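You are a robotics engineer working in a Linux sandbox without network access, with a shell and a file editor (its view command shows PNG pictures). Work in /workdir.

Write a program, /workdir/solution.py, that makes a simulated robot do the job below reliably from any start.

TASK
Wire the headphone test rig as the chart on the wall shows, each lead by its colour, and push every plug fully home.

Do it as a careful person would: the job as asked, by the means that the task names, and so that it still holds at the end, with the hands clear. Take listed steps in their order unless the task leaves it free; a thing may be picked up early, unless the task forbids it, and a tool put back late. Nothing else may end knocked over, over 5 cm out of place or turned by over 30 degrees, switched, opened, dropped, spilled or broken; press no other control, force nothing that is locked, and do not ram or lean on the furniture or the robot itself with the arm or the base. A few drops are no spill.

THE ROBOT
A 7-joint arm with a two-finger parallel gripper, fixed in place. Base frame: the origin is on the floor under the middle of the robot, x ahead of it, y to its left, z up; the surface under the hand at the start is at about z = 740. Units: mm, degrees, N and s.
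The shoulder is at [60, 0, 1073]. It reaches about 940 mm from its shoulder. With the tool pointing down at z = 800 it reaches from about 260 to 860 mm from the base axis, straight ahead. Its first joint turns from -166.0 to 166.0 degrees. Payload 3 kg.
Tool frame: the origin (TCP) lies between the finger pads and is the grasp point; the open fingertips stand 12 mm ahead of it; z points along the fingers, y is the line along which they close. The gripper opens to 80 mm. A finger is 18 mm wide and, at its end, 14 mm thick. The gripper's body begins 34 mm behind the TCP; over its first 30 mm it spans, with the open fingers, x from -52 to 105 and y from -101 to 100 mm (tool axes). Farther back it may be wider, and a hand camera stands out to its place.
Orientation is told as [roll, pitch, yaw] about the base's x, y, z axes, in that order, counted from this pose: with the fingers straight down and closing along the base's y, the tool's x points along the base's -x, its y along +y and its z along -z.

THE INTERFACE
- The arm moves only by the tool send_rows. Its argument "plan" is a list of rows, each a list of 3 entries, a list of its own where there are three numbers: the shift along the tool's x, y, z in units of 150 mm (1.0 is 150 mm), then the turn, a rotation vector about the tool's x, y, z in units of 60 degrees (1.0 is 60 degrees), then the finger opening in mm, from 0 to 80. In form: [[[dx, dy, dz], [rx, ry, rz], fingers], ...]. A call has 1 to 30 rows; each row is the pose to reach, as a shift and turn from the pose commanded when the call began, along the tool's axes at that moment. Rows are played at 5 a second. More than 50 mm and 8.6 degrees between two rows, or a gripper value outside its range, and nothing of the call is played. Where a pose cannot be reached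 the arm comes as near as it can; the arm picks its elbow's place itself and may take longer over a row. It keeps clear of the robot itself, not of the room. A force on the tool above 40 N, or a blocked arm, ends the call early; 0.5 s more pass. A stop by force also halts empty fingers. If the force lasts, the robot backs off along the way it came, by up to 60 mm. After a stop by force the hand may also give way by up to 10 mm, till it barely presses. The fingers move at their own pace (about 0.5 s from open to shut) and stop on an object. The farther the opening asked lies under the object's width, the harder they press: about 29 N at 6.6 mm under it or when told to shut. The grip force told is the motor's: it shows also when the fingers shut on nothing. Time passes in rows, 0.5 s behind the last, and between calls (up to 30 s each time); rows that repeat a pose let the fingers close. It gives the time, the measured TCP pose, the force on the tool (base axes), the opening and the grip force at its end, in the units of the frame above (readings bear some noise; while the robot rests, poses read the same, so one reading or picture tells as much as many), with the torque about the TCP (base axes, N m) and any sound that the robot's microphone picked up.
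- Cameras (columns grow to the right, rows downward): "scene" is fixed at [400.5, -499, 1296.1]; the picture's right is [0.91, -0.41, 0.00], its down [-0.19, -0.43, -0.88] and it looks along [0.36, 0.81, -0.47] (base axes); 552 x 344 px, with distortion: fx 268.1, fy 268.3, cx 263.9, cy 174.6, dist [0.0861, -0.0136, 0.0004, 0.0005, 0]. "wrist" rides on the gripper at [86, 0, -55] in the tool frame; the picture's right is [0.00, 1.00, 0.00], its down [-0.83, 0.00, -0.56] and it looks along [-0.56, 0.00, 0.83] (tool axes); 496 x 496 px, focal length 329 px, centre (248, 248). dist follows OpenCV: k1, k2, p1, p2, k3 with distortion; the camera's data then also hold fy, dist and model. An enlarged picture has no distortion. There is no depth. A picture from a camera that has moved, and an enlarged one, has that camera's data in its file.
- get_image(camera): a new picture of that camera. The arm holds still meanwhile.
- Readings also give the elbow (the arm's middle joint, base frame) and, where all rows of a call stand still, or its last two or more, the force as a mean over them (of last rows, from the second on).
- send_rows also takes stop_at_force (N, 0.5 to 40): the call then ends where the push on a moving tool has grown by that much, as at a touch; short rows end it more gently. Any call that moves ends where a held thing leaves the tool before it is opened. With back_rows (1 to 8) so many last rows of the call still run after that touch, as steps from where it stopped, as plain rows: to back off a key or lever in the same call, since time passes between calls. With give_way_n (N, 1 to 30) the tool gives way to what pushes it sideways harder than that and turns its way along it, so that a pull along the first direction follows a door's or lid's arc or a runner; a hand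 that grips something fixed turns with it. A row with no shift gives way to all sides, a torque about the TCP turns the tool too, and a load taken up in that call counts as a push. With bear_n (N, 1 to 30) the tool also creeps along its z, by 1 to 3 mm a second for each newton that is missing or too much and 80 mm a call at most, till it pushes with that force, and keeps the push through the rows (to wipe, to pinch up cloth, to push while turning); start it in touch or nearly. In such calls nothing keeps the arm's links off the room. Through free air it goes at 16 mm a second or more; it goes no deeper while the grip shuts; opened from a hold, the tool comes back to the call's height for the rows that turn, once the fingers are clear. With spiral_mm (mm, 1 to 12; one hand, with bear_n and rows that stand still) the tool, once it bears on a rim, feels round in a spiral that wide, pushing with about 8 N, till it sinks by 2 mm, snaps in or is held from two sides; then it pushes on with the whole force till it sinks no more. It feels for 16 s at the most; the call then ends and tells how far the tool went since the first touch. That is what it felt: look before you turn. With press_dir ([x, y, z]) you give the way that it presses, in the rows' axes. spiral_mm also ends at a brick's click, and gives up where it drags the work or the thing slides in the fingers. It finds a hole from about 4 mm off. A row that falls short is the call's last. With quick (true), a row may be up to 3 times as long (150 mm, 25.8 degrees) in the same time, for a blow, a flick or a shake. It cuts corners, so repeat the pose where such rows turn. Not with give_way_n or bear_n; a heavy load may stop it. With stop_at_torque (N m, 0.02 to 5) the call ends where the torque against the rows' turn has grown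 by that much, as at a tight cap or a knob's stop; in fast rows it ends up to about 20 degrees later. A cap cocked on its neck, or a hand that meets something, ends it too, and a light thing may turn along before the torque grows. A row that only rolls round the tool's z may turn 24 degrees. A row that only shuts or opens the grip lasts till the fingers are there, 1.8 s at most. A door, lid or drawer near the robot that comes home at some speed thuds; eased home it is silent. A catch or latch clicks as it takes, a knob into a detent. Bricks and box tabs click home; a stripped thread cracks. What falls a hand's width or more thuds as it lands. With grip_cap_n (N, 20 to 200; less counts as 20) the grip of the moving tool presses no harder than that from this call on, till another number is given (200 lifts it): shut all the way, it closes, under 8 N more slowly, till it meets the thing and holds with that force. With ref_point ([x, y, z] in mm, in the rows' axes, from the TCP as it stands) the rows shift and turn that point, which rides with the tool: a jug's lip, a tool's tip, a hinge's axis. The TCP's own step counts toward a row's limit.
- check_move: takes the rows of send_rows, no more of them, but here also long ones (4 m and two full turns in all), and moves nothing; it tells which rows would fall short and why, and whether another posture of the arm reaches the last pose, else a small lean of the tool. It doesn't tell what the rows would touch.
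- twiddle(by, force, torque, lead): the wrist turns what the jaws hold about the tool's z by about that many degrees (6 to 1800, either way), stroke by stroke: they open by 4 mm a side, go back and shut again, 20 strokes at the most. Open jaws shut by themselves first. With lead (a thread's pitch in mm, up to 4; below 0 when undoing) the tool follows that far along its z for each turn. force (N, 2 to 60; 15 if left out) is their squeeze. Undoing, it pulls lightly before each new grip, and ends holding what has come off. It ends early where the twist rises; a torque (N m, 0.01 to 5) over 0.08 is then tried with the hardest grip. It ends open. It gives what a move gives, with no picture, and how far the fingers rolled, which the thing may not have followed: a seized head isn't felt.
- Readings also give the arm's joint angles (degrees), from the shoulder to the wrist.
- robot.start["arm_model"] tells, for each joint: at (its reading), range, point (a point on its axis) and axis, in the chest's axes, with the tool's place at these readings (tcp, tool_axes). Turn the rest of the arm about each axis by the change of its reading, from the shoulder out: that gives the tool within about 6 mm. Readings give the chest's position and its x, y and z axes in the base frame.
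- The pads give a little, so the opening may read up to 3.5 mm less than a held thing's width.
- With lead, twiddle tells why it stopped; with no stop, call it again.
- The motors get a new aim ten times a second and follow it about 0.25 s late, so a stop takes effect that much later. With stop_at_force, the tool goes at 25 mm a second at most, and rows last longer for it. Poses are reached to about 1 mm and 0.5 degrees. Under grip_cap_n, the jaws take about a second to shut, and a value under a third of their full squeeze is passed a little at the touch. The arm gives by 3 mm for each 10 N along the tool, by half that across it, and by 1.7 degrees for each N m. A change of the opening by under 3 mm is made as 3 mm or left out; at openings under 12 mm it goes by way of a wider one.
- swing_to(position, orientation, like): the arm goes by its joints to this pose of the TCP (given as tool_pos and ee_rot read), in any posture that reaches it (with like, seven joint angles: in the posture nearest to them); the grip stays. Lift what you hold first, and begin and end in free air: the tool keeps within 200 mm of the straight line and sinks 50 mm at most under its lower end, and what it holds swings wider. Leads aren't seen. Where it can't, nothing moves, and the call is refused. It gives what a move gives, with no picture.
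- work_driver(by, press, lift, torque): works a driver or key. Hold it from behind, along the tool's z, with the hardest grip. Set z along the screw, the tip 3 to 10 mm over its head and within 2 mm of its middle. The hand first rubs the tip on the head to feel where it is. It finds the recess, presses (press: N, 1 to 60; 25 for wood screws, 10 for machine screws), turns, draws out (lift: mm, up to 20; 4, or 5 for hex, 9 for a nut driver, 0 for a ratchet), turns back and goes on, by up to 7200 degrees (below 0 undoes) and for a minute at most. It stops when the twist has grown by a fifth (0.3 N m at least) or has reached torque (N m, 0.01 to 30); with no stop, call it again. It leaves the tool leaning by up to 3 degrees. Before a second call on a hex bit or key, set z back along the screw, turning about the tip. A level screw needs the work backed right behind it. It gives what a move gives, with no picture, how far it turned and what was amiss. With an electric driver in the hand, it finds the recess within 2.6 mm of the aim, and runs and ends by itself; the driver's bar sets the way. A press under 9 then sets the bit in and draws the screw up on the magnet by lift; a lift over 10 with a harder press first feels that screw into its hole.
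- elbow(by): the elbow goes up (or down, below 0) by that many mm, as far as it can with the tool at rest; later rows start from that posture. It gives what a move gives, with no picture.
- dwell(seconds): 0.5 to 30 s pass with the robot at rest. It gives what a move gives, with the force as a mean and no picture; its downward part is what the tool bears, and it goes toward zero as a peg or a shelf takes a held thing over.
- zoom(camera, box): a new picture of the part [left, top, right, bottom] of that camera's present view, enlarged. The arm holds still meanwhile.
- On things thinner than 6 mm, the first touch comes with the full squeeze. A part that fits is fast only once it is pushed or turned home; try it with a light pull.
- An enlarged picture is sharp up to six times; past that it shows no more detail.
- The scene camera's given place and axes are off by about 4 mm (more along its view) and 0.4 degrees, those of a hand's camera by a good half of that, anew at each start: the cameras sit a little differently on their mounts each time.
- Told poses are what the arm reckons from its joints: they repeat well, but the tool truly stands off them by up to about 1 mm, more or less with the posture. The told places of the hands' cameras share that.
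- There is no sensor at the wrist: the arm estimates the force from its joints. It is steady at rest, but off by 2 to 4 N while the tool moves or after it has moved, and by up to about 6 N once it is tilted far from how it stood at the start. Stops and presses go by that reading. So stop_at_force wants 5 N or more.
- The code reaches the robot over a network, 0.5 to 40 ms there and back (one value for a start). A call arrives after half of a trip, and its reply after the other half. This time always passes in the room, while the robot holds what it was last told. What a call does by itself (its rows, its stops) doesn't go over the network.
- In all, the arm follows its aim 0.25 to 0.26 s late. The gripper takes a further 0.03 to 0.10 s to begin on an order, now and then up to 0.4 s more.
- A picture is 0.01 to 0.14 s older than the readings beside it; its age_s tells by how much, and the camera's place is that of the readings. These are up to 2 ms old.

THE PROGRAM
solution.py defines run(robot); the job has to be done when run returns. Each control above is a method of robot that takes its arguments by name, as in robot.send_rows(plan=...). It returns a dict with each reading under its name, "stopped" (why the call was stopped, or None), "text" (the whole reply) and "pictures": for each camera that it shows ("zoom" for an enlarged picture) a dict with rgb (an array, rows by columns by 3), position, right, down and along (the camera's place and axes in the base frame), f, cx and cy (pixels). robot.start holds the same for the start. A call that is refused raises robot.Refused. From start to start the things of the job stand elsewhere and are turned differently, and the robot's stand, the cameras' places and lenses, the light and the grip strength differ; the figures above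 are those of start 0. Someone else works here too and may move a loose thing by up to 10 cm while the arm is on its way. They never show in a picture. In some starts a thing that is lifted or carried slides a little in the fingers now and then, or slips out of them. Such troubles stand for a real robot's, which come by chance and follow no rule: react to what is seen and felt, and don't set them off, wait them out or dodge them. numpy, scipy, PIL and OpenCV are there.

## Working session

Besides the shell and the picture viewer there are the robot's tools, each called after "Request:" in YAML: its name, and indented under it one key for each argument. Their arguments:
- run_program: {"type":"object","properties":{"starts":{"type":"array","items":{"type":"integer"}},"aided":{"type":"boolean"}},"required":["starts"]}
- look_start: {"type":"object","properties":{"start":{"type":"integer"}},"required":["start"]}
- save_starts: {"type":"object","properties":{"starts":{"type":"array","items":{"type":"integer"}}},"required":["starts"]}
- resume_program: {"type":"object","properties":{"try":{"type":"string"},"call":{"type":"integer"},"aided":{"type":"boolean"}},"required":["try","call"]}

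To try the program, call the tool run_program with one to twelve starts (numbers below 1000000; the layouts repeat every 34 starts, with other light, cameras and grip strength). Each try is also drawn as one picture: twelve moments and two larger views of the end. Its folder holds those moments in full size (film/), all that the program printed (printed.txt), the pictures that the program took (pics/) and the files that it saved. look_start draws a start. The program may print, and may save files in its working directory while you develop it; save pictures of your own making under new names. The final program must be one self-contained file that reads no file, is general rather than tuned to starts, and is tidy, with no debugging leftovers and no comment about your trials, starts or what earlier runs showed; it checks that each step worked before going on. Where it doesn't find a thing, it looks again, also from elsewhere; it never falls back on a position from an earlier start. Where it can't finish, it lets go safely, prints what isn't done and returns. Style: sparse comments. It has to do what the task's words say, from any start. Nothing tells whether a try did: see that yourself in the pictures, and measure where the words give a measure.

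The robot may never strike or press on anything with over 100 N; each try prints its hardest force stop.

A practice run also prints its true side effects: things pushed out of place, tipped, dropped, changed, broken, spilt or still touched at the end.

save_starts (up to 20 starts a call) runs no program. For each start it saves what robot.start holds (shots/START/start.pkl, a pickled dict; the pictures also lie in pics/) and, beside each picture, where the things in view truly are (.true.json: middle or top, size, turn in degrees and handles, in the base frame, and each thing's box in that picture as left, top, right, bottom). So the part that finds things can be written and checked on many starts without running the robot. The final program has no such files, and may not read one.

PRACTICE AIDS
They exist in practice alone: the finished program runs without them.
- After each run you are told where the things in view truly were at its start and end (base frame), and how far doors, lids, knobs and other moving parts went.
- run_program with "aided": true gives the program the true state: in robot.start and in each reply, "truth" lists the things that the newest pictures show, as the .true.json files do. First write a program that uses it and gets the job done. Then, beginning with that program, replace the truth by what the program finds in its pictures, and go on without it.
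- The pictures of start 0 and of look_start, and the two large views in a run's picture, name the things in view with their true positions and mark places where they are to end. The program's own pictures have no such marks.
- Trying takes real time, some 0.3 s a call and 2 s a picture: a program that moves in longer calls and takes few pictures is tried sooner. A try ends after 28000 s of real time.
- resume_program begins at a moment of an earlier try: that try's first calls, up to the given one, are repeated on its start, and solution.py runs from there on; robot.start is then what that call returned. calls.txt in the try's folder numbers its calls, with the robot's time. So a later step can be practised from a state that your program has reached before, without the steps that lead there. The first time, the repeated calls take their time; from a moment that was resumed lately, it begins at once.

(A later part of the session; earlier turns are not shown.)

```bash
cd /workdir && cat src/i_job.py
```

```text
HOVER = 70
FLUSH = 2.4  # a plug that measures no farther from its panel is home
ATTEMPTS = 20


class Setback(Exception):
    """A step didn't work and has to be begun again."""


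class Job:
    def __init__(self, robot):
        self.robot = robot
        self.arm = Arm(robot)
        self.troubles = (Setback, Blocked, robot.Refused)
        self.wood = self.current = self.grasp = None
        self.wiring, self.kinds, self.seated, self.gaps = {}, {}, {}, {}
        self.sights, self.leads, self.last_seen, self.reasons = [], {}, {}, {}
        self.attempts, self.tows, self.misses, self.doubts, self.begun = (collections.Counter() for _ in range(5))
        self.awkward, self.touched, self.hitches = set(), set(), []

    def locate_rig(self):
        arm, pictures = self.arm, self.robot.start['pictures']
        views = [arm.view_of(pictures['wrist']), View(pictures['scene'])]
        score, rig = find_rig(views)
        trace('rig', score)
        azimuth = bearing(arm.tool.p)
        middle = bearing(views[1].camera([0, 0, 900]))
        for goal in middle + np.array([0, 35, 70, -35, -70]):
            if score > 0.38 and self.measure_rig(rig):
                return
            arm.set_rig(Frame())
            arc = np.linspace(azimuth, goal, 4)
            arm.go(*[pose(450 * heading(a) + UP * (BENCH_Z + 380), a, 5) for a in arc], rest=2)
            views.append(arm.look())
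            azimuth, (score, rig) = goal, find_rig(views[2:])
            trace('rig', score)
        raise Setback('the rig is not to be found')

    def measure_rig(self, rig):
        """Looks at the sockets from close by. Tells whether they were where the rough frame puts them."""
        arm, views = self.arm, []
        arm.set_rig(rig)
        for y in np.array([190, 0, -190]) * (1 if arm.tool.p[1] > 0 else -1):
            arm.go(arm.viewpoint([0, y, SOCKET_Z], 250, 45, off_axis=32), rest=2)
            if not views:
                arm.find_mount()
            views.append(arm.look())
        frame, error, seen = calibrate(views, Frame())
        trace('rig', len(seen), (rig @ frame).p.round(1), bearing((rig @ frame).R[:, 0]))
        if len(seen) < 10:
            return False
        arm.set_rig(rig @ Frame(frame.R, frame.p * [1, 1, 0]))
        arm.mount_error = error
        self.wood = wood_colour(views)
        return True

    def study_chart(self):
        arm = self.arm
        for y, distance, slant in (-20, 520, 62), (-20, 600, 70), (130, 520, 66), (-170, 520, 66), (0, 440, 75):
            arm.go(arm.viewpoint([WALL_X, y, BOX_TOP + 170], distance, slant, off_axis=42), rest=2)
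            if wiring := read_chart(arm.look(), self.wood):
                break
        else:
            raise Setback('the chart cannot be read')
        trace(wiring)
        self.wiring = wiring
        self.kinds = {colour: Plug(colour, sockets[0] in WIDE_SOCKETS) for colour, sockets in wiring.items()}
        self.last_seen = {colour: 1.3 * SOCKET_Y[sockets].mean() for colour, sockets in wiring.items()}

    def open_sockets(self, colour):
        return [socket for socket in self.wiring[colour] if socket not in self.seated]

    def unfinished(self):
        return [colour for colour in self.wiring if self.open_sockets(colour)]

    def site(self, colour, also_wired=()):
        loops = [pair for other, pair in self.wiring.items() if other in also_wired or not self.open_sockets(other)]
        return Site(loops, [lead.points for other, lead in self.leads.items() if other != colour])

    def anchor(self, colour):
        """Where the cable leaves the lead's seated plug, if it has one."""
        return next((plug.along(-BODY_HALF - BOOT) for plug in self.seated.values() if plug.colour == colour), None)

    def ghosts(self, view, colour):
        """Where on the bench the colour's seated plugs seem to lie in this view."""
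        return [plug.at(view.on_plane(view.project(plug.centre), 2, BENCH_Z + plug.radius), plug.axis)
                for plug in self.seated.values() if plug.colour == colour]

    def loose_plugs(self, tints, colour):
        """Gives (trust, plug) for each plug of the colour that lies on the bench in this view."""
        found = []
        for plug in find_plugs(tints, self.kinds[colour])[:5]:
            if all(np.linalg.norm(plug.centre - ghost.centre) > 12 for ghost in self.ghosts(tints.view, colour)):
                plug, quality, _ = fit_plug([tints], plug, [3, 3, 0.01, 10, 0.01], (3, 1.5))
                if quality > 0.42:
                    found.append((quality - np.linalg.norm((plug.centre - tints.view.camera.p)[:2]) / 600, plug))
        return found

    def sight_over(self, place):
        return min(self.sights, key=lambda tints: np.linalg.norm((tints.view.camera.p - place)[:2]))

    def lookouts(self, wanted):
        """Yields (x, y, distance, slant): over where the leads were last seen, then elsewhere for what is missing."""

        def missing():
            return [colour for colour in wanted if colour not in self.leads or self.leads[colour].hidden]

        ys, stops = sorted(self.last_seen[colour] for colour in wanted), []
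        while ys:
            group = [y for y in ys if y < ys[0] + 230]
            stops.append((group[0] + group[-1]) / 2)
            ys = ys[len(group):]
        if abs(stops[0] - self.arm.tool.p[1]) > abs(stops[-1] - self.arm.tool.p[1]):
            stops.reverse()
        for y in stops:
            yield -140, y, 360 if len(self.open_sockets(wanted[0])) > 1 else 310, 0
        for side, slant in (70, 25), (-70, 40):
            if missing():
                yield -90, self.last_seen[missing()[0]] + side, 300, slant
        for x, y in (-200, -260), (-200, 0), (-200, 260), (-40, 260), (-40, 0), (-40, -260):
            if len(missing()) == len(wanted) or (x < -100 and missing() and not self.seated):
                yield x, y, 360, 0
        for colour in wanted:
            lead = self.leads.get(colour)
            if lead and not any(tints.view.shows(lead.bight, 10) for tints in self.sights):
                yield -200, lead.bight[1], 360, 0

    def scan(self, wanted):
        """Looks down on the bench for the wanted leads, and notes all leads seen."""
        self.sights, self.leads = [], {}
        found = {colour: [] for colour in self.unfinished()}
        self.arm.unwind()
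        for x, y, distance, slant in self.lookouts(wanted):
            self.arm.go(self.arm.viewpoint([x, np.clip(y, -280, 300), BENCH_Z], distance, slant), gap=80, rest=2)
            self.sights.append(Tints(self.arm.look(), self.wood))
            for colour, known in found.items():
                ranked = sorted(known + self.loose_plugs(self.sights[-1], colour), key=lambda item: -item[0])
                known[:] = [(trust, plug) for k, (trust, plug) in enumerate(ranked)
                            if all(np.linalg.norm(plug.centre - other.centre) > 11 for _, other in ranked[:k])]
                if known:
                    self.note_lead([plug for _, plug in known])
        for colour, lead in self.leads.items():
            self.last_seen[colour] = lead.points[:, 1].mean()
        trace('scan', len(self.sights), 'hidden', [colour for colour in wanted if colour in self.leads and self.leads[colour].hidden], 'missing', set(wanted) - set(self.leads))
        show_scan(self)

    def note_lead(self, plugs):
        colour = plugs[0].colour
        count = len(self.open_sockets(colour))
        hidden = [far_end(self.sights, plugs[0])] if len(plugs) < count else []
        plugs = plugs[:count] + hidden
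        self.leads[colour] = Lead(plugs, [trace_cable(self.sights, plug) for plug in plugs], *hidden)

    def tangled(self, lead):
        """Whether a loose lead has to be lifted right off the bench: it is linked with another, or its plugs lie together."""
        if len(lead.plugs) == 1 or loop_distance(lead.points, self.site(lead.colour).loops) < 0:
            return False
        return lead.crossed or cKDTree(lead.plugs[0].spine()).query(lead.plugs[1].spine())[0].min() < 26 or any(
            lead.lies_under(other, self.sights) and other.lies_under(lead, self.sights)
            for other in self.leads.values() if other is not lead)

    def rank_ends(self, lead):
        """The lead's left (0) and right (-1) end, the better one to begin with first."""
        sockets, site = self.open_sockets(lead.colour), self.site(lead.colour)
        return sorted((end for end in (0, -1) if lead.plugs[end] is not lead.hidden),
                      key=lambda end: wiring_cost(lead, sockets, end, site) + 1.5 * max(self.begun[sockets[end]] - 1, 0))

    def ready_ends(self, lead):
        """The lead's ends that can be begun with as it lies."""
        sockets, site, blocks = self.open_sockets(lead.colour), self.site(lead.colour), obstacles(self.seated)
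        if lead.hidden or lead.colour in self.awkward or (self.tows[lead.colour] < 2 and self.tangled(lead)):
            return []
        if len(sockets) == 1:
            plug, = lead.plugs
            free = loop_distance(plug.along(np.array([-BODY_HALF - BOOT, 0])), site.loops) > 0
            return [0] if free and plan_grasp(self.arm, plug, blocks, sockets[0]) else []
        ends, limit = [], 6 + 1.5 * self.tows[lead.colour]
        for end in self.rank_ends(lead):
            first, second = sequence(lead, sockets, end)
            plugs = [first, second.at(second.centre + 10 * AHEAD, second.axis)]
            if (max(map(site.covered, plugs + lead.plugs)) < 0.5 and wiring_cost(lead, sockets, end, site) < limit
                    and all(plan_grasp(self.arm, plug, blocks, sockets[end - k]) for k, plug in enumerate(plugs))):
                ends.append(end)
        return ends

    def next_lead(self, leads):
        """The lead to wire next: one that lies on top, and whose loop will cover few of the others."""
        ready = {lead: bool(self.ready_ends(lead)) for lead in leads}
        pairs = list(itertools.permutations(leads, 2))
        under = {(a, b): a.lies_under(b, self.sights) for a, b in pairs}
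        covers = {}
        for a, b in pairs:
            site, sockets = Site([self.wiring[a.colour]], []), self.open_sockets(b.colour)
            end = min((0, -1), key=lambda end: wiring_cost(b, sockets, end, site))
            covers[a, b] = max(map(site.covered, sequence(b, sockets, end) + b.plugs))

        def cost(order):
            tows = sum(max([covers[a, b] for a in order[:k]] + [not ready[b]]) for k, b in enumerate(order))
            tangles = sum(3 * under[pair] + 0.3 * covers[pair] for pair in itertools.combinations(order, 2))
            first = order[0]
            delay = 0.1 * (not ready[first]) + 1.5 * bool(first.hidden) + max(self.attempts[first.colour] - 3, 0)
            return tows + tangles + delay + abs(first.front[1] - self.arm.tool.p[1]) / 1e4

        order = min(itertools.permutations(leads), key=cost)  # dbg
        trace('order', [(lead.colour, int(ready[lead])) for lead in order], round(cost(order), 1), 'under', [(a.colour, b.colour) for a, b in pairs if under[a, b]])
        return min(itertools.permutations(leads), key=cost)[0]

    def step(self, todo):
        """Seats one plug, or lays one lead free for that."""
        wanted = [colour for colour in todo if len(self.open_sockets(colour)) == 1][:1] or todo
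        self.current = wanted[0]
        self.scan(wanted)
        for colour in wanted:
            if colour not in self.leads or self.leads[colour].hidden:
                for socket in self.touched & set(self.open_sockets(colour)):
                    if self.inspect(colour, socket) is not None:
                        self.current = colour
                        return self.secure(colour, socket, False)
                    self.touched.remove(socket)
        leads = [self.leads[colour] for colour in wanted if colour in self.leads]
        if not leads:
            return self.unplug(self.current, 'no loose plug is to be seen')
        lead = self.next_lead(leads)
        colour = lead.colour
        for other in leads:
            in_the_way = loop_distance(other.points if self.tangled(other) else other.bight[None], [self.wiring[colour]]) < 35
            if other is not lead and in_the_way and self.tows[other.colour] < 2 and self.tow(other, [colour]):
                return
        self.current = colour
        ends, awkward, half_done = self.ready_ends(lead), colour in self.awkward, len(lead.plugs) == 1
        self.awkward.discard(colour)
        may_tow = self.tows[colour] < 2 if half_done else self.tows[colour] < 3 or awkward
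        if not ends and may_tow and self.tow(lead, limit=11 if half_done else np.inf):
            return
        if ends and not half_done and not self.tows[colour]:
            cost = wiring_cost(lead, self.wiring[colour], ends[0], self.site(colour))
            if cost > 3.5 and self.tow(lead, limit=cost + 1):
                return
        if awkward and half_done:
            return self.unplug(colour, 'the second plug cannot be got at')
        self.wire(lead, (ends or self.rank_ends(lead))[0])

    def wire(self, lead, end):
        colour, sockets = lead.colour, self.open_sockets(lead.colour)
        plugs, socket = sequence(lead, sockets, end), sockets[end]
        trace('==', colour, socket, [(p.centre[:2].round(), round(p.yaw)) for p in plugs], self.ready_ends(lead), round(wiring_cost(lead, sockets, end, self.site(colour)), 1))
        self.begun[socket] += 1
        held = self.pick(plugs[0], socket)
        self.secure(colour, socket, self.insert(held, socket))
        self.last_seen[colour], self.tows[colour] = plugs[-1].centre[1], 0

    def unplug(self, colour, why):
        """Begins a lead anew: its seated plug is drawn out and laid down, so that all of it can be towed."""
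        for socket in set(self.wiring[colour]) & set(self.seated):
            self.take(self.choose_grasp(self.seated.pop(socket)))
            self.tows[colour] = 0
            self.begun[socket] += 2
        self.attempts[colour] += 1
        raise Setback(why)

    def tow(self, lead, also_wired=(), limit=np.inf):
        """Takes the lead by its cable and draws it to where its plugs can be gripped. Tells whether there was a way."""
        arm, colour = self.arm, lead.colour
        later = Site([self.wiring[other] for other in self.unfinished() if other != colour], [])
        site, blocks, tangled = self.site(colour, also_wired), obstacles(self.seated), self.tangled(lead)
        hitches = cable_grasps(arm, lead, site, blocks, self.hitches, tangled)
        plan = plan_tow(arm, lead, hitches, self.open_sockets(colour), self.anchor(colour), site, later, blocks, limit)
        if plan is None:
            return False
        start, goal = plan
        trace('FETCH', colour, start.p[:2].round(), goal.p[:2].round(), round(bearing(-start.R[:, 0])), round(bearing(-goal.R[:, 0])))
        self.current = colour
        self.tows[colour] += 1
        self.hitches.append(start.p)
        arm.go(arm.eased(start.shifted(UP * HOVER)), gap=CABLE_OPENING, rest=2)
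        tints = Tints(arm.look(), self.wood)
        shifts = np.arange(-7, 7.1, 0.5)
        strips = start(plane_grid(np.arange(-6, 7, 2), shifts, [FINGER_TIP - 3]))
        profile = ndimage.gaussian_filter1d(tints.at(colour, strips).mean(0), 2)
        if profile.max() < 0.4:
            raise Setback('the cable is not where it was seen')
        start = start.shifted(start.R[:, 1] * shifts[profile.argmax()])
        arm.go(start.shifted(UP * 15), step=20)
        arm.descend(start.shifted(UP * 0.7))
        trace('down', shifts[profile.argmax()], (arm.tool.p - start.p).round(1), arm.force.round(1))
        if not 1 < arm.grip(0) < 2 * CABLE_RADIUS + 1:
            trace('gripped', arm.reading['finger_gap'])
            raise Setback('the fingers did not close on the cable alone')
        way = [start.shifted(UP * 35), goal.shifted(UP * 35)]
        if tangled:
            trace('NOTE airborne')
            span = (np.mean([plug.tip for plug in lead.moved(goal @ start.inverse()).plugs], 0) - goal.p) * [1, 1, 0]
            hang = UP * np.linalg.norm(span)
            way[1:1] = start.shifted(1.15 * hang), goal.shifted(span + hang), goal.shifted(0.3 * span + 0.7 * hang)
        arm.feel(*map(arm.eased, arm.path(way, 40)), step=10)
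        arm.feel(arm.aim.at_height(goal.p[2] + 10))
        self.hitches.pop()
        trace('towed', arm.reading['finger_gap'], (arm.tool.p - goal.p).round())
        arm.grip(CABLE_OPENING)
        self.last_seen[colour] = lead.moved(goal @ start.inverse()).points[:, 1].mean()
        arm.rise()
        return True

    def examine(self, plug, socket):
        """Looks at a loose plug from two places close by. Gives the plug as measured, and the two sights."""
        arm = self.arm
        hover = self.choose_grasp(plug, socket).tool.shifted(UP * (HOVER + 12))
        sides = [hover.shifted(side * 50 * heading(plug.yaw + 90) + UP * 5) for side in (-1, 1)]
        sights = []
        for tool in min(sides, key=lambda tool: tool.p[0] / 200 + pose_cost(arm, tool, 25, obstacles(self.seated))), hover:
            arm.go(tool, gap=2 * plug.radius + 10, rest=2)
            sights.append(Tints(arm.zoom(plug.centre, 50), self.wood))
        plug, quality, _ = fit_plug(sights, plug, [3, 3, 3, 8, 8])
        compare('stereo', plug)
        if quality < 0.5:
            self.misses[plug.colour] += 1
            if self.misses[plug.colour] > 1:
                self.awkward.add(plug.colour)
            raise Setback('the plug is not where it was seen')
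        if plug.centre[2] < BENCH_Z + plug.radius + 2.5 and abs(plug.axis[2]) < 0.05:
            flat = plug.at([*plug.centre[:2], BENCH_Z + plug.radius], heading(plug.yaw))
            plug = fit_plug(sights[1:], flat, [2, 2, 0.01, 5, 0.01], (2, 1.2))[0]
        return plug, sights

    def choose_grasp(self, plug, socket=None, clutter=None):
        grasp = plan_grasp(self.arm, plug, obstacles(self.seated), socket, clutter)
        if grasp is None:
            self.awkward.add(plug.colour)
            raise Setback('the hand has no room at the plug')
        trace('grasp' if clutter else 'rough', grasp.note)
        return grasp

    def take(self, grasp):
        """Goes down on the plug and grips it. Gives the plug in the tool frame."""
        arm = self.arm
        arm.go(grasp.tool.shifted(UP * HOVER), grasp.tool.shifted(UP * 18), gap=grasp.opening, step=20)
        arm.descend(grasp.tool)
        trace('down', (arm.tool.p - grasp.tool.p).round(1), arm.force.round(1))
        if arm.tool.p[2] - grasp.tool.p[2] > FINGER_TIP + 1 - grasp.depth:
            self.awkward.add(grasp.held.colour)
            raise Setback('the fingers do not get down beside the plug')
        excess = arm.grip(0) - 2 * grasp.held.radius
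        trace('gripped', arm.reading['finger_gap'], (arm.tool.p - grasp.tool.p).round(1), arm.force.round(1))
        if not -3.5 < excess < 1:
            if arm.holding or arm.tool.p[2] > grasp.tool.p[2] + 2:
                self.awkward.add(grasp.held.colour)
            raise Setback('the fingers did not close on the plug alone')
        self.grasp = grasp
        held = grasp.held.moved(arm.tool.inverse() @ grasp.tool)
        return held.at(held.centre * [1, 0, 1], unit(held.axis * [1, 0, 1]))

    def pick(self, plug, socket):
        """Lifts a loose plug. Gives it in the tool frame."""
        arm = self.arm
        compare('overhead', plug)
        others = [other for lead in self.leads.values() for other in lead.plugs if other not in (plug, lead.hidden)]
        plug, sights = self.examine(plug, socket)
        clutter = Clutter(sights + [self.sight_over(plug.centre)], plug.centre, 50)
        clutter.leave_out(plug)
        for other in others:
            clutter.add(other)
        high = (self.doubts[socket] < 2 and cable_beside(sights[-1], plug)
                and plan_grasp(arm, plug, obstacles(self.seated), None, clutter, 2 * CABLE_RADIUS + 0.6))
        grasp = high or self.choose_grasp(plug, socket, clutter)
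        trace('NOTE high', high.note) if high else None  # dbg
        if grasp.crowding > (7 if high else 4) and self.begun[socket] < 3:
            self.awkward.add(plug.colour)
            raise Setback('other leads are in the way of the fingers')
        show_grasp(clutter, grasp, plug)
        held = self.take(grasp)
        shallow = high or arm.tool.p[2] - grasp.tool.p[2] > max(DEEPEST - grasp.depth, 1.5)
        way = [arm.tool.shifted(UP * 1.5)]
        if clutter.over_pin(plug) or loop_distance(plug.tip[None], self.site(plug.colour).loops) < 10:
            way.append(way[0].shifted(-(plug.pin + 10) * heading(plug.yaw)))
            trace('NOTE slide back', clutter.over_pin(plug))
        if not arm.feel(*way, way[-1].shifted(UP * HOVER), step=10):
            if 'force' in arm.reading['stopped']:
                self.awkward.add(plug.colour)
            raise Setback('the lead is caught or has slipped')
        if shallow:
            self.doubt(socket, 'the plug sits at the very tips of the fingers')
        return held

    def check_grip(self, held, socket, roll):
        """Gives the plug in the tool frame as it is seen between the fingers."""
        arm = self.arm
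        trace('carried', arm.reading['finger_gap'], arm.force.round(1), arm.reading['joint angles'])
        if arm.reading['finger_gap'] < held.radius:
            raise Setback('the plug slipped out of the fingers')
        tints = Tints(arm.zoom(arm.tool(held.along(BODY_HALF / 2)), 35), self.wood)
        compare('carried', held.moved(arm.tool))
        plug, quality, ends = fit_plug([tints], held.moved(arm.tool), [2.5, 1, 1.2, 1, 3])
        compare('carried fit', plug)
        trace('  ends', ends)
        seen = plug.moved(arm.tool.inverse())
        last = placing(seen, held.seated(socket).tip, roll)
        feasible = np.isfinite(pose_cost(arm, last, 2 * held.radius, obstacles(self.seated)))
        if quality > 0.35 and ends > 0.3 and feasible and np.linalg.norm(seen.tip - held.tip) < 7:
            return seen
        self.doubt(socket, 'the plug has slid in the fingers')
        return held

    def doubt(self, socket, why):
        """Has the plug laid down and taken anew, unless that has been tried enough."""
        self.doubts[socket] += 1
        if self.doubts[socket] % 4:
            raise Setback(why)

    def insert(self, held, socket):
        """Carries the plug to its socket, threads the pin in, pushes and lets go. Tells whether it snapped in."""
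        arm, mouth = self.arm, socket_place(socket)
        roll = plan_seat(arm, self.grasp.held, socket, obstacles(self.seated))[1]
        before = placing(held, mouth - 18 * AHEAD, roll)
        beside = before.shifted(13 * np.sign(arm.shoulder[1] - mouth[1]) * LEFT)  # the socket's ring would blur the plug's outline
        arm.go(arm.aim.shifted(AHEAD * min(-60 - arm.aim.p[0], 0)), before.shifted(UP * 30), before, beside, step=20, rest=2)
        arm.sounds = ''
        for width, lift in (3, 0.3), (5, 2), (5, -2):
            seen = self.check_grip(held, socket, roll)
            arm.go(before, placing(seen, mouth + UP * lift - AHEAD, roll), step=4)
            self.touched.add(socket)
            arm.bear(AHEAD, 20, width)
            trace('spiral', (arm.tool(seen.along(BODY_HALF)) - mouth).round(1), arm.force.round(1), arm.sounds, arm.reading['stopped'])
            if arm.tool(seen.tip)[0] > 5 or not arm.holding:
                return self.push(seen)
            arm.go(arm.aim.shifted(-10 * AHEAD), before, beside, step=4, rest=2)
        raise Setback('the pin did not find the socket')

    def push(self, held):
        """A last firm push on the held plug, which is then let go. Tells whether it snapped in."""
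        arm = self.arm
        if arm.holding and 'snap' not in arm.sounds:
            arm.wiggle(AHEAD, 20)
        if arm.holding:
            firm = arm.tool.shifted(6.5 * AHEAD)
            arm.play(arm.path([firm], 2.5) + [firm] * 2)
            trace('push', arm.tool(held.along(BODY_HALF)).round(1), arm.force.round(1), arm.sounds)
            arm.play(arm.path([arm.aim.shifted(AHEAD * (arm.tool.p[0] - arm.aim.p[0]))], 4))
        arm.grip(2 * held.radius + 10)
        arm.aim, self.grasp = arm.tool, None
        arm.go(arm.aim.shifted(UP * 50), step=20)
        return 'snap' in arm.sounds

    def inspect(self, colour, socket):
        """How far from home the plug in this socket is; None if none is seen there."""
        arm, home = self.arm, self.kinds[colour].seated(socket)
        for side in 0, 30, -30:
            poses = [Frame(turn(-LEFT * lean), home.centre) @ pose([4, side, 70]) for lean in range(8, 33, 4)]
            arm.go(max(poses, key=lambda tool: min(arm.spare_reach(tool), 12)), step=25, rest=2)
            gap = stand_off(Tints(arm.zoom(home.along(-10), 42), self.wood), home)
            if gap is not None:
                compare('seated', home.at(home.along(-gap), AHEAD))
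                trace('RESULT', colour, socket, round(gap, 1), round(float(stand_off.score), 2), arm.sounds)
                return gap
        trace('RESULT', colour, socket, 'not seen')
        return None

    def secure(self, colour, socket, snapped):
        """Makes sure that the plug has snapped in and sits flush; else it is drawn back a little and pushed anew."""
        arm, home = self.arm, self.kinds[colour].seated(socket)
        for attempt in range(3):
            gap = self.inspect(colour, socket)
            flush = attempt > 0 if gap is None else gap < FLUSH + attempt
            gap = gap or 0
            if snapped and flush:
                self.seated[socket], self.gaps[socket] = home, gap
                return arm.rise()
            held = self.take(self.choose_grasp(home.at(home.along(-gap), AHEAD)))
            if attempt < 2:
                for _ in range(2):
                    back = max(arm.tool(held.tip)[0] - 0.55 * held.pin, 0)
                    arm.play(arm.path([arm.aim.shifted(-back * AHEAD)], 2.5))
                    trace('drawn', round(back, 1), arm.force.round(1), arm.sounds)
                arm.sounds = ''
                snapped = self.push(held)
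        self.awkward.add(colour)
        raise Setback('the plug does not go home')

    def let_go(self):
        """Lays down what is held and lifts the hand clear."""
        arm, grasp, self.grasp = self.arm, self.grasp, None
        if grasp and arm.holding:
            colour = grasp.held.colour
            lead = self.leads.get(colour)
            legs = [np.concatenate([plug.spine(), tail[:12]]) for plug, tail in zip(lead.plugs, lead.tails)
                    if np.linalg.norm(plug.centre - grasp.held.moved(grasp.tool).centre) > 10] if lead else []
            rest = plan_rest(arm, grasp, self.anchor(colour), Site([], legs), self.site(colour), obstacles(self.seated))
            trace('NOTE put down', grasp.tool.p.round(), rest.p.round())
            drawn = arm.aim.shifted(AHEAD * min(-70 - arm.aim.p[0], 0))
            above = rest.shifted(UP * HOVER)
            arm.feel(drawn, drawn.at_height(above.p[2]), above, force=25, step=10)
            arm.feel(arm.aim.at_height(rest.p[2]))
        arm.grip(max(arm.gap, arm.reading['finger_gap'] + 8, 22) if arm.gap < 60 else 80)
        arm.rise()

    def guarded(self, action, *args):
        try:
            action(*args)
        except self.troubles as trouble:
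            trace('SETBACK', self.current, trouble)
            self.reasons[self.current] = trouble
            self.let_go()

    def review(self, socket):
        """Looks at a seated plug once more, and sees to it if it isn't home."""
        colour = self.current = self.seated[socket].colour
        gap = self.inspect(colour, socket)
        if gap is None or gap > max(self.gaps[socket], np.median(list(self.gaps.values()))) + 1:
            del self.seated[socket]
            self.secure(colour, socket, False)

    def work(self):
        self.locate_rig()
        self.study_chart()
        for _ in range(3):
            while todo := [colour for colour in self.unfinished() if self.attempts[colour] < ATTEMPTS]:
                self.guarded(self.step, todo)
                self.attempts[self.current] += 1
            sockets = sorted(self.seated)
            for socket in sockets:
                self.guarded(self.review, socket)
            if len(self.seated) == len(sockets):
                break

    def finish(self):
        arm = self.arm
        self.let_go()
        if self.wiring:
            arm.play(arm.path([arm.aim.shifted(UP * 60), arm.viewpoint([-140, 0, BENCH_Z], 360, 0)], 30))
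        for colour in self.unfinished():
            print(f'Not done: the {colour} lead is not fully plugged in ({self.reasons.get(colour, "it lies badly")}).')
```

```bash
cd /workdir && cat src/f_leads.py src/g_grasp.py
```

```text
TRACE_STEP = 4
LOOP_REACH = 162


def trace_cable(sights, plug, length=CABLE_LENGTH // 2):
    """Follows the cable from the boot by a beam search."""
    bends = np.radians([0, -4, 4, -9, 9, -16, 16])
    paths = np.array([[[*plug.along(-BODY_HALF - BOOT)[:2], BENCH_Z + 3]]])
    angles, scores = np.radians([plug.yaw + 180]), np.zeros(1)
    for _ in range(length // TRACE_STEP):
        parent = np.repeat(np.arange(len(paths)), len(bends))
        bend = np.tile(bends, len(paths))
        angle = angles[parent] + bend
        way = np.column_stack([np.cos(angle), np.sin(angle), 0 * angle])
        ends = paths[parent, -1] + TRACE_STEP * way
        probes = ends + np.multiply.outer([-1.5, 0, 1.5], np.cross(UP, way))
        score = scores[parent] + tint_in(sights, plug.colour, probes).mean(0) - 4 * bend ** 2
        keep = np.argsort(-score)[:250]
        paths, angles, scores = np.concatenate([paths[parent[keep]], ends[keep, None]], 1), angle[keep], score[keep]
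    return paths[0]


def far_end(sights, plug):
    """Where the lead's other plug has to be, going by the cable."""
    path = trace_cable(sights, plug, CABLE_LENGTH)
    axis = unit(path[-1] - path[-3])
    return plug.at(path[-1] + (BOOT + BODY_HALF) * axis, axis)


def tint_in(sights, colour, points):
    return np.max([tints.at(colour, points) * tints.view.shows(points) for tints in sights], 0)


class Lead:
    """An unfinished lead: its loose plugs, the left one first, and the cable behind each. hidden is a plug only inferred."""

    def __init__(self, plugs, tails, hidden=None):
        self.colour, self.hidden = plugs[0].colour, hidden
        self.front = np.mean([plug.centre for plug in plugs], 0)
        self.bight = np.mean([tail[-1] for tail in tails], 0)
        left = np.cross(UP, self.front - self.bight + 20 * AHEAD)
        order = np.argsort([-tail[len(tail) // 2:].mean(0) @ left for tail in tails])
        self.plugs, self.tails = [plugs[k] for k in order], [tails[k] for k in order]
        self.crossed = (self.plugs[0].centre - self.plugs[-1].centre) @ left < 0
        self.points = np.concatenate(self.tails + [plug.spine() for plug in plugs] + [[self.bight]])

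    def cable(self):
        """Close points along the tails, and across what little is left between their ends."""
        first, last = self.tails[0][-1], self.tails[-1][-1]
        bridge = np.linspace(first, last, 25 if np.linalg.norm(first - last) < 30 else 0)
        return np.concatenate([ndimage.zoom(tail, (4, 1), order=1) for tail in self.tails] + [bridge])

    def moved(self, frame):
        return Lead([plug.moved(frame) for plug in self.plugs], [frame(tail) for tail in self.tails])

    def lies_under(self, other, sights):
        points = self.cable[cKDTree(other.points).query(self.cable)[0] < 8]
        return any((tints.at(other.colour, points) - tints.at(self.colour, points) > 0.45).sum() > 1 for tints in sights)


def loop_distance(points, loops):
    """How far the points keep from the bench areas under finished leads, given by their socket pairs."""
    distance = np.full(len(points), 500.0)
    for left, right in (SOCKET_Y[pair] for pair in loops):
        half = (left - right) / 2 + CABLE_RADIUS
        away = np.hypot(np.minimum(points[:, 0] + LOOP_REACH - half, 0), points[:, 1] - (left + right) / 2)
        distance = np.minimum(distance, away - half)
    return distance.min()


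def spread(plug, sockets, end):
    """How far a plug lies to the side of the socket that its lead's other end goes to, counted toward its own socket."""
    return (plug.centre[1] - SOCKET_Y[sockets[end]]) * (1 if end else -1)


def partner_after(plug, sockets, end):
    """Where a plug will lie once its lead's other end is seated: dragged along by a narrow bight, drawn in, splayed."""
    anchor = np.array([-40, SOCKET_Y[sockets[end]], plug.centre[2]])
    offset = plug.centre - anchor
    offset[0] += ramp(offset[0], -80, -145) * (22 + 110 * ramp(spread(plug, sockets, end), 95, 10))
    offset *= min(1, 222 / np.linalg.norm(offset))
    return plug.at(anchor + offset, unit(offset * [1, 0.9, 0] + 150 * AHEAD))


class Site:
    """What is round a lead: the loops of finished leads, and the point sets of what else lies on the bench."""

    def __init__(self, loops, others):
        self.loops = loops
        self.tree = cKDTree(np.concatenate([points[:, :2] for points in others] + [[[1e4, 0]]]))

    def nearest(self, points):
        return self.tree.query(points[:, :2])[0]

    def covered(self, plug):
        """From 0 to 1: how surely a loop hangs in the way of taking this plug."""
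        return ramp(loop_distance(plug.footprint(), self.loops), 10, -4)

    def cost(self, plug):
        x, y, _ = plug.centre
        crowding = ramp(self.nearest(plug.spine()).min(), 26, 7)
        edges = 3 * ramp(x, -115, -50) + 8 * ramp(x, -240, -300) + 6 * ramp(y, -330, -390) + 6 * ramp(y, 350, 410)
        return 8 * self.covered(plug) + ramp(loop_distance(plug.footprint(), self.loops), 35, 10) + 2.5 * crowding + edges


def sequence(lead, sockets, end):
    """The poses that the lead's plugs will be taken from, beginning with its left (0) or right (-1) one."""
    return [lead.plugs[end]] + [partner_after(plug, sockets, end) for plug in lead.plugs if plug is not lead.plugs[end]]


def wiring_cost(lead, sockets, end, site):
    plugs = sequence(lead, sockets, end)
    narrow = ramp(spread(plugs[-1], sockets, end), 90, 10)
    crosswise = ramp(abs(bearing(lead.front - lead.bight)), 60, 90)
    return sum(map(site.cost, plugs)) + (4 * narrow + 2 * crosswise) * (len(plugs) > 1)


def towing(lead, hitch, pull):
    """How the lead moves when its cable is drawn along at the hitch: like a trailer."""
    trailer = (hitch - lead.front) * [1, 1, 0]
    before = np.radians(wrap(bearing(trailer) - bearing(pull)))
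    after = 2 * np.arctan(np.tan(before / 2) * np.exp(-np.linalg.norm(pull) / np.linalg.norm(trailer)))
    R = turn(UP * np.degrees(after - before))
    return Frame(R, hitch + pull - R @ hitch)
FINGER_TIP, FINGER_HALF, FINGER_THICK = 12, 9, 14
CABLE_OPENING = 16
DEEPEST = 11.3  # how far toward the fingertips a plug may sit


def block(xs, ys, zs, cell):
    axes = [np.linspace(low, high, int((high - low) / cell) + 2) for low, high in (xs, ys, zs)]
    return plane_grid(*axes).reshape(-1, 3)


def shell(xs, ys, zs, cell=9):
    points = block(xs, ys, zs, cell)
    return points[(np.isin(points[:, 0], xs) | np.isin(points[:, 1], ys) | (points[:, 2] == zs[1]))]


HAND = np.concatenate([shell((-22, 22), (-101, 101), (-85, -33)), shell((-52, -22), (-60, 30), (-85, -41)),
                       shell((22, 105), (-25, 25), (-85, -43))])


@functools.cache
def finger_points(inner, outer, zs, cell):
    one = block((-FINGER_HALF, FINGER_HALF), (inner, outer), zs, cell)
    return np.concatenate([one, one * [1, -1, 1]])


def hand_points(opening):
    return np.concatenate([HAND, finger_points(opening / 2, opening / 2 + 18, (-33, FINGER_TIP), 9)])


def obstacles(seated):
    """Upright blocks (x from, x to, y from, y to, top): the rig, its ear couplers, the next table's tray, seated plugs."""
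    fixed = [(0, BOX_DEPTH, -RIG_HALF, RIG_HALF, BOX_TOP), (26, 90, -174, -21, BOX_TOP + 18),
             (-320, -60, -800, -472, BENCH_Z + 56)]
    return np.array(fixed + [(-45, 0, y - 7, y + 7, SOCKET_Z + 7) for y in SOCKET_Y[list(seated)]])


def clearance(points, blocks):
    x, y, z = points.T[:, :, None]
    x0, x1, y0, y1, top = blocks.T
    return np.max([x0 - x, x - x1, y0 - y, y - y1, z - top], 0).min()


class Clutter:
    """Where leads lie or hang round a place: all that has a lead's colour in every view that shows it."""

    def __init__(self, sights, middle, span):
        axis = np.arange(-span, span + 1.0)
        self.corner = middle[:2] - span - 0.5
        self.grid = plane_grid(middle[0] + axis, middle[1] + axis, BENCH_Z + np.arange(2, 56, 4))
        spots = [(tints.view.project(self.grid), tints.view.shows(self.grid)) for tints in sights]
        known = sum(seen.astype(int) for _, seen in spots) >= 2
        self.solid = {}
        for colour in COLOURS:
            votes = [np.where(seen, sample(tints.map(colour), uv), 1) for tints, (uv, seen) in zip(sights, spots)]
            self.solid[colour] = (np.min(votes, 0) > 0.5) & known
        self.update()

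    def update(self):
        self.plan = np.any(list(self.solid.values()), (0, 3)).astype(np.float32)

    def seen_from(self, plug):
        offset = self.grid - plug.centre
        return offset @ plug.axis, np.abs(offset @ unit(np.cross(UP, plug.axis)))

    def add(self, plug):
        """Marks another plug with its bare pin; it stands higher than a cable and counts for more."""
        along, aside = self.seen_from(plug)
        inside = (along > -BODY_HALF) & (along < BODY_HALF + plug.pin) & (aside < plug.radius / np.where(along < BODY_HALF, 1, 2))
        self.plan[inside.any(-1)] = 3

    def leave_out(self, plug):
        along, aside = self.seen_from(plug)
        inside = (along > -BODY_HALF - BOOT - 10) & (along < BODY_HALF + plug.pin + 2) & (aside < plug.radius + 1.5)
        for colour in (plug.colour, 'white'):
            self.solid[colour] &= ~inside
        self.update()

    def over_pin(self, plug):
        pin = plug.along(np.arange(BODY_HALF - 4, BODY_HALF + plug.pin + 3))
        return self.at(pin + np.multiply.outer([-10, 0, 10], heading(plug.yaw + 90))[:, None]).sum() > 4

    def at(self, points):
        return sample(self.plan, (points[..., :2] - self.corner)[..., ::-1], fill=0)


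def cable_beside(tints, plug):
    """Whether a cable lies so close along the plug that the fingers would take it up too."""
    bed = Frame(turn(UP * plug.yaw), plug.centre).at_height(BENCH_Z + CABLE_RADIUS)
    strips = [bed(plane_grid(np.arange(-13, 6, 2), side * (plug.radius + np.arange(1.5, 5)), [0])) for side in (-1, 1)]
    return any((tints.at(colour, strip) > 0.85).any(1).mean() > 0.5
               for colour in COLOURS if colour != plug.colour for strip in strips)


class Grasp:
    """Where the tool takes a plug, with which opening, and how the plug then lies in the tool frame."""

    def __init__(self, plug, floor, back, skew, pitch, roll, play):
        a = np.radians(abs(wrap(2 * skew)) / 2)
        self.opening = 2 * (plug.radius / np.cos(a) + FINGER_HALF * np.tan(a) + play)
        R = tool_axes(roll, pitch, plug.yaw + skew)
        drop = np.abs(R[2]) @ [FINGER_HALF, self.opening / 2 + FINGER_THICK, FINGER_TIP]
        spot = plug.along(-back)
        self.depth = max(BENCH_Z + floor + drop - spot[2], 6) / -R[2, 2]
        self.tool = Frame(R, spot - self.depth * R[:, 2])
        axis = unit(turn(UP * wrap(2 * skew) / 2) @ plug.axis @ R * [1, 0, 1])
        self.held = plug.at(UP * self.depth + back * axis, axis)
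        self.crowding = 0


def placing(held, tip, roll):
    """The tool pose that holds the plug level and square to the panels, with its tip at a place."""
    R = turn(AHEAD * roll) @ tool_axes(0, np.degrees(np.arctan2(-held.axis[2], -held.axis[0])), 0)
    return Frame(R, tip - R @ held.tip)


def pose_cost(arm, tool, opening, blocks):
    """How near a pose comes to the arm's limits and to the things round the hand; infinite if too near."""
    if not arm.reaches(tool):
        return np.inf
    strain = 3 * ramp(arm.spare_reach(tool), 25, 0) + ramp(arm.stretch(tool), CRAMPED + 45, CRAMPED)
    room = min(clearance(tool(hand_points(opening)), blocks), tool(HAND)[:, 2].min() - BENCH_Z)
    return strain + max(7 - room, 0) * 0.5 if room > 2 else np.inf


def plan_seat(arm, held, socket, blocks):
    """Gives (cost, roll): rolling the hand about the plug, toward the shoulder, gains reach at far sockets."""
    tip = held.seated(socket).tip
    side = np.sign(tip[1] - arm.shoulder[1])
    best = (np.inf, 0)
    for roll in 0, 4, 8, 11, 14:
        if roll * 0.12 < best[0]:
            best = min(best, (roll * 0.12 + pose_cost(arm, placing(held, tip, side * roll), 2 * held.radius, blocks), side * roll))
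    return best


def plan_grasp(arm, plug, blocks, socket=None, clutter=None, floor=1.0):
    """The best grasp that keeps `floor` over the bench, or None; with a socket, one that lets the plug be seated there."""
    options = sorted((abs(back - 4) * 0.15 + (skew / 20) ** 2 + abs(pitch + 8) * 0.06 + abs(roll) * 0.3 + (5 - play) * 0.3,
                      back, skew, pitch, roll, play)
                     for back in (4, 0, 8, 11) for skew in (0, -12, 12, -24, 24, -36, 36)
                     for pitch in (-8, -2, -14, -20, -27, -35) for roll in (0, -6, 6) for play in (5, 3))
    least, best = np.inf, None
    for cost, *option in options:
        if cost >= least:
            break
        grasp = Grasp(plug, floor, *option)
        if grasp.depth > DEEPEST or not arm.reaches(grasp.tool):
            continue
        if clutter:
            bounds = 0, plug.radius + 1, grasp.opening / 2, grasp.opening / 2 + FINGER_THICK
            over, swept, under = (clutter.at(grasp.tool(finger_points(inner, outer, (0, FINGER_TIP), 1.8)))
                                  for inner, outer in zip(bounds, bounds[1:]))
            grasp.crowding = 8 * over.mean() + 25 * swept.mean() + 12 * under.mean() + 2 * under.max() * max(grasp.depth - 8, 0)
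            cost += grasp.crowding
        if cost < least:
            cost += pose_cost(arm, grasp.tool, grasp.opening, blocks)
        if cost < least and socket is not None:
            cost += plan_seat(arm, grasp.held, socket, blocks)[0]
        if cost < least:
            least, best = cost, grasp
            grasp.note = (round(cost, 1), option, round(grasp.crowding, 1))  # dbg
    return best


def plan_rest(arm, grasp, anchor, partner, site, blocks):
    """The tool pose that lays a held plug on a free spot: near where it lay, or well before the socket it comes from.

    partner gives the place of the lead's other leg, which is not to be crossed."""
    origin = grasp.tool.shifted(UP * (BENCH_Z + 4 - grasp.tool(hand_points(grasp.opening))[:, 2].min()))
    if grasp.tool.p[2] > SOCKET_Z:
        origin = origin.shifted(-200 * AHEAD)

    def cost(shift):
        tool = origin.shifted(shift)
        plug = grasp.held.moved(tool)
        strain = 0 if anchor is None else ramp(np.linalg.norm(plug.centre - anchor), 170, 230)
        crossing = ramp(min(partner.nearest(plug.spine() - share * shift).min() for share in (0, 0.3, 0.6)), 45, 15)
        return site.cost(plug) + np.linalg.norm(shift) / 60 + 8 * (strain + crossing) + pose_cost(arm, tool, grasp.opening, blocks)

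    span = np.arange(-90, 91, 15)
    return origin.shifted(min(sorted(plane_grid(span, span, [0]).reshape(-1, 3), key=np.linalg.norm), key=cost))


def cable_grasps(arm, lead, site, blocks, tried, to_hang):
    """Upright poses that take the lead by its cable, as (cost, tool, length of cable to the plug), best first."""
    grasps, hand = [], hand_points(CABLE_OPENING)
    tips = finger_points(0, CABLE_OPENING / 2 + FINGER_THICK, (FINGER_TIP, FINGER_TIP), 4)
    whole = len(lead.plugs) == 2
    for tail in lead.tails:
        for k, flip in itertools.product(range(4, len(tail) - 1), (0, 180)):
            tool = pose([*tail[k, :2], BENCH_Z + FINGER_TIP], bearing(tail[k - 1] - tail[k + 1]) + flip)
            if arm.reaches(tool) and clearance(tool(hand), blocks) > 3:
                cost = (len(tail) - k) * (0.4 if to_hang else 0.15) if whole else k * 0.06
                cost += abs(wrap(bearing(tool.R[:, 1]) - 90)) / 200
                cost += 5 * ramp(site.nearest(tool(tips)).min(), 10, 2) + 4 * ramp(loop_distance(tool(tips), site.loops), 12, 0)
                cost += sum(2 * ramp(np.linalg.norm(tool.p - place), 25, 10) for place in tried)
                grasps.append((cost + 10 * ramp(tool.p[0], -315, -335), tool, k * TRACE_STEP))
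    return sorted(grasps, key=lambda grasp: grasp[0])


def plan_tow(arm, lead, hitches, sockets, anchor, site, later, blocks, limit):
    """Where to take the cable and where to draw it, so that the plugs come to lie free. Gives two poses, or None.

    anchor is where the cable leaves the lead's seated plug, if there is one; later are the loops yet to be made."""
    best = (limit, None)
    for first_cost, tool, length in hitches[:12:4]:
        trailer = unit((tool.p - lead.front) * [1, 1, 0])
        for distance, veer in itertools.product(range(30, 220, 15), range(-90, 91, 10)):
            pull = distance * heading(bearing(trailer) + veer)
            motion = towing(lead, tool.p, pull)
            goal = motion @ tool
            if goal.p[0] < -350 or not -380 < goal.p[1] < 400:
                continue
            if anchor is not None and np.linalg.norm(goal.p - anchor) > CABLE_LENGTH - length - 35:
                continue
            moved = lead.moved(motion)
            cost = first_cost + distance / 100 + (veer / 70) ** 2 + ramp(goal.p[0], -315, -350)
            cost += min(wiring_cost(moved, sockets, end, site) for end in (0, -1)) + 0.5 * sum(map(site.cost, moved.plugs))
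            cost += 0.5 * sum(map(later.covered, moved.plugs)) + 8 * np.mean(site.nearest(moved.points) < 12)
            if (cost < best[0] and arm.reaches(arm.eased(goal)) and abs(arm.wrist_turn(goal) - arm.wrist_turn(tool)) < 150
                    and clearance(goal(hand_points(CABLE_OPENING)), blocks) > 3):
                best = (cost, (tool, goal))
                note = [(p.centre[:2].round(), round(p.yaw)) for p in moved.plugs], length, round(first_cost, 1), round(cost, 1)  # dbg
    trace('tow', best[1] and note)
    return best[1]
```

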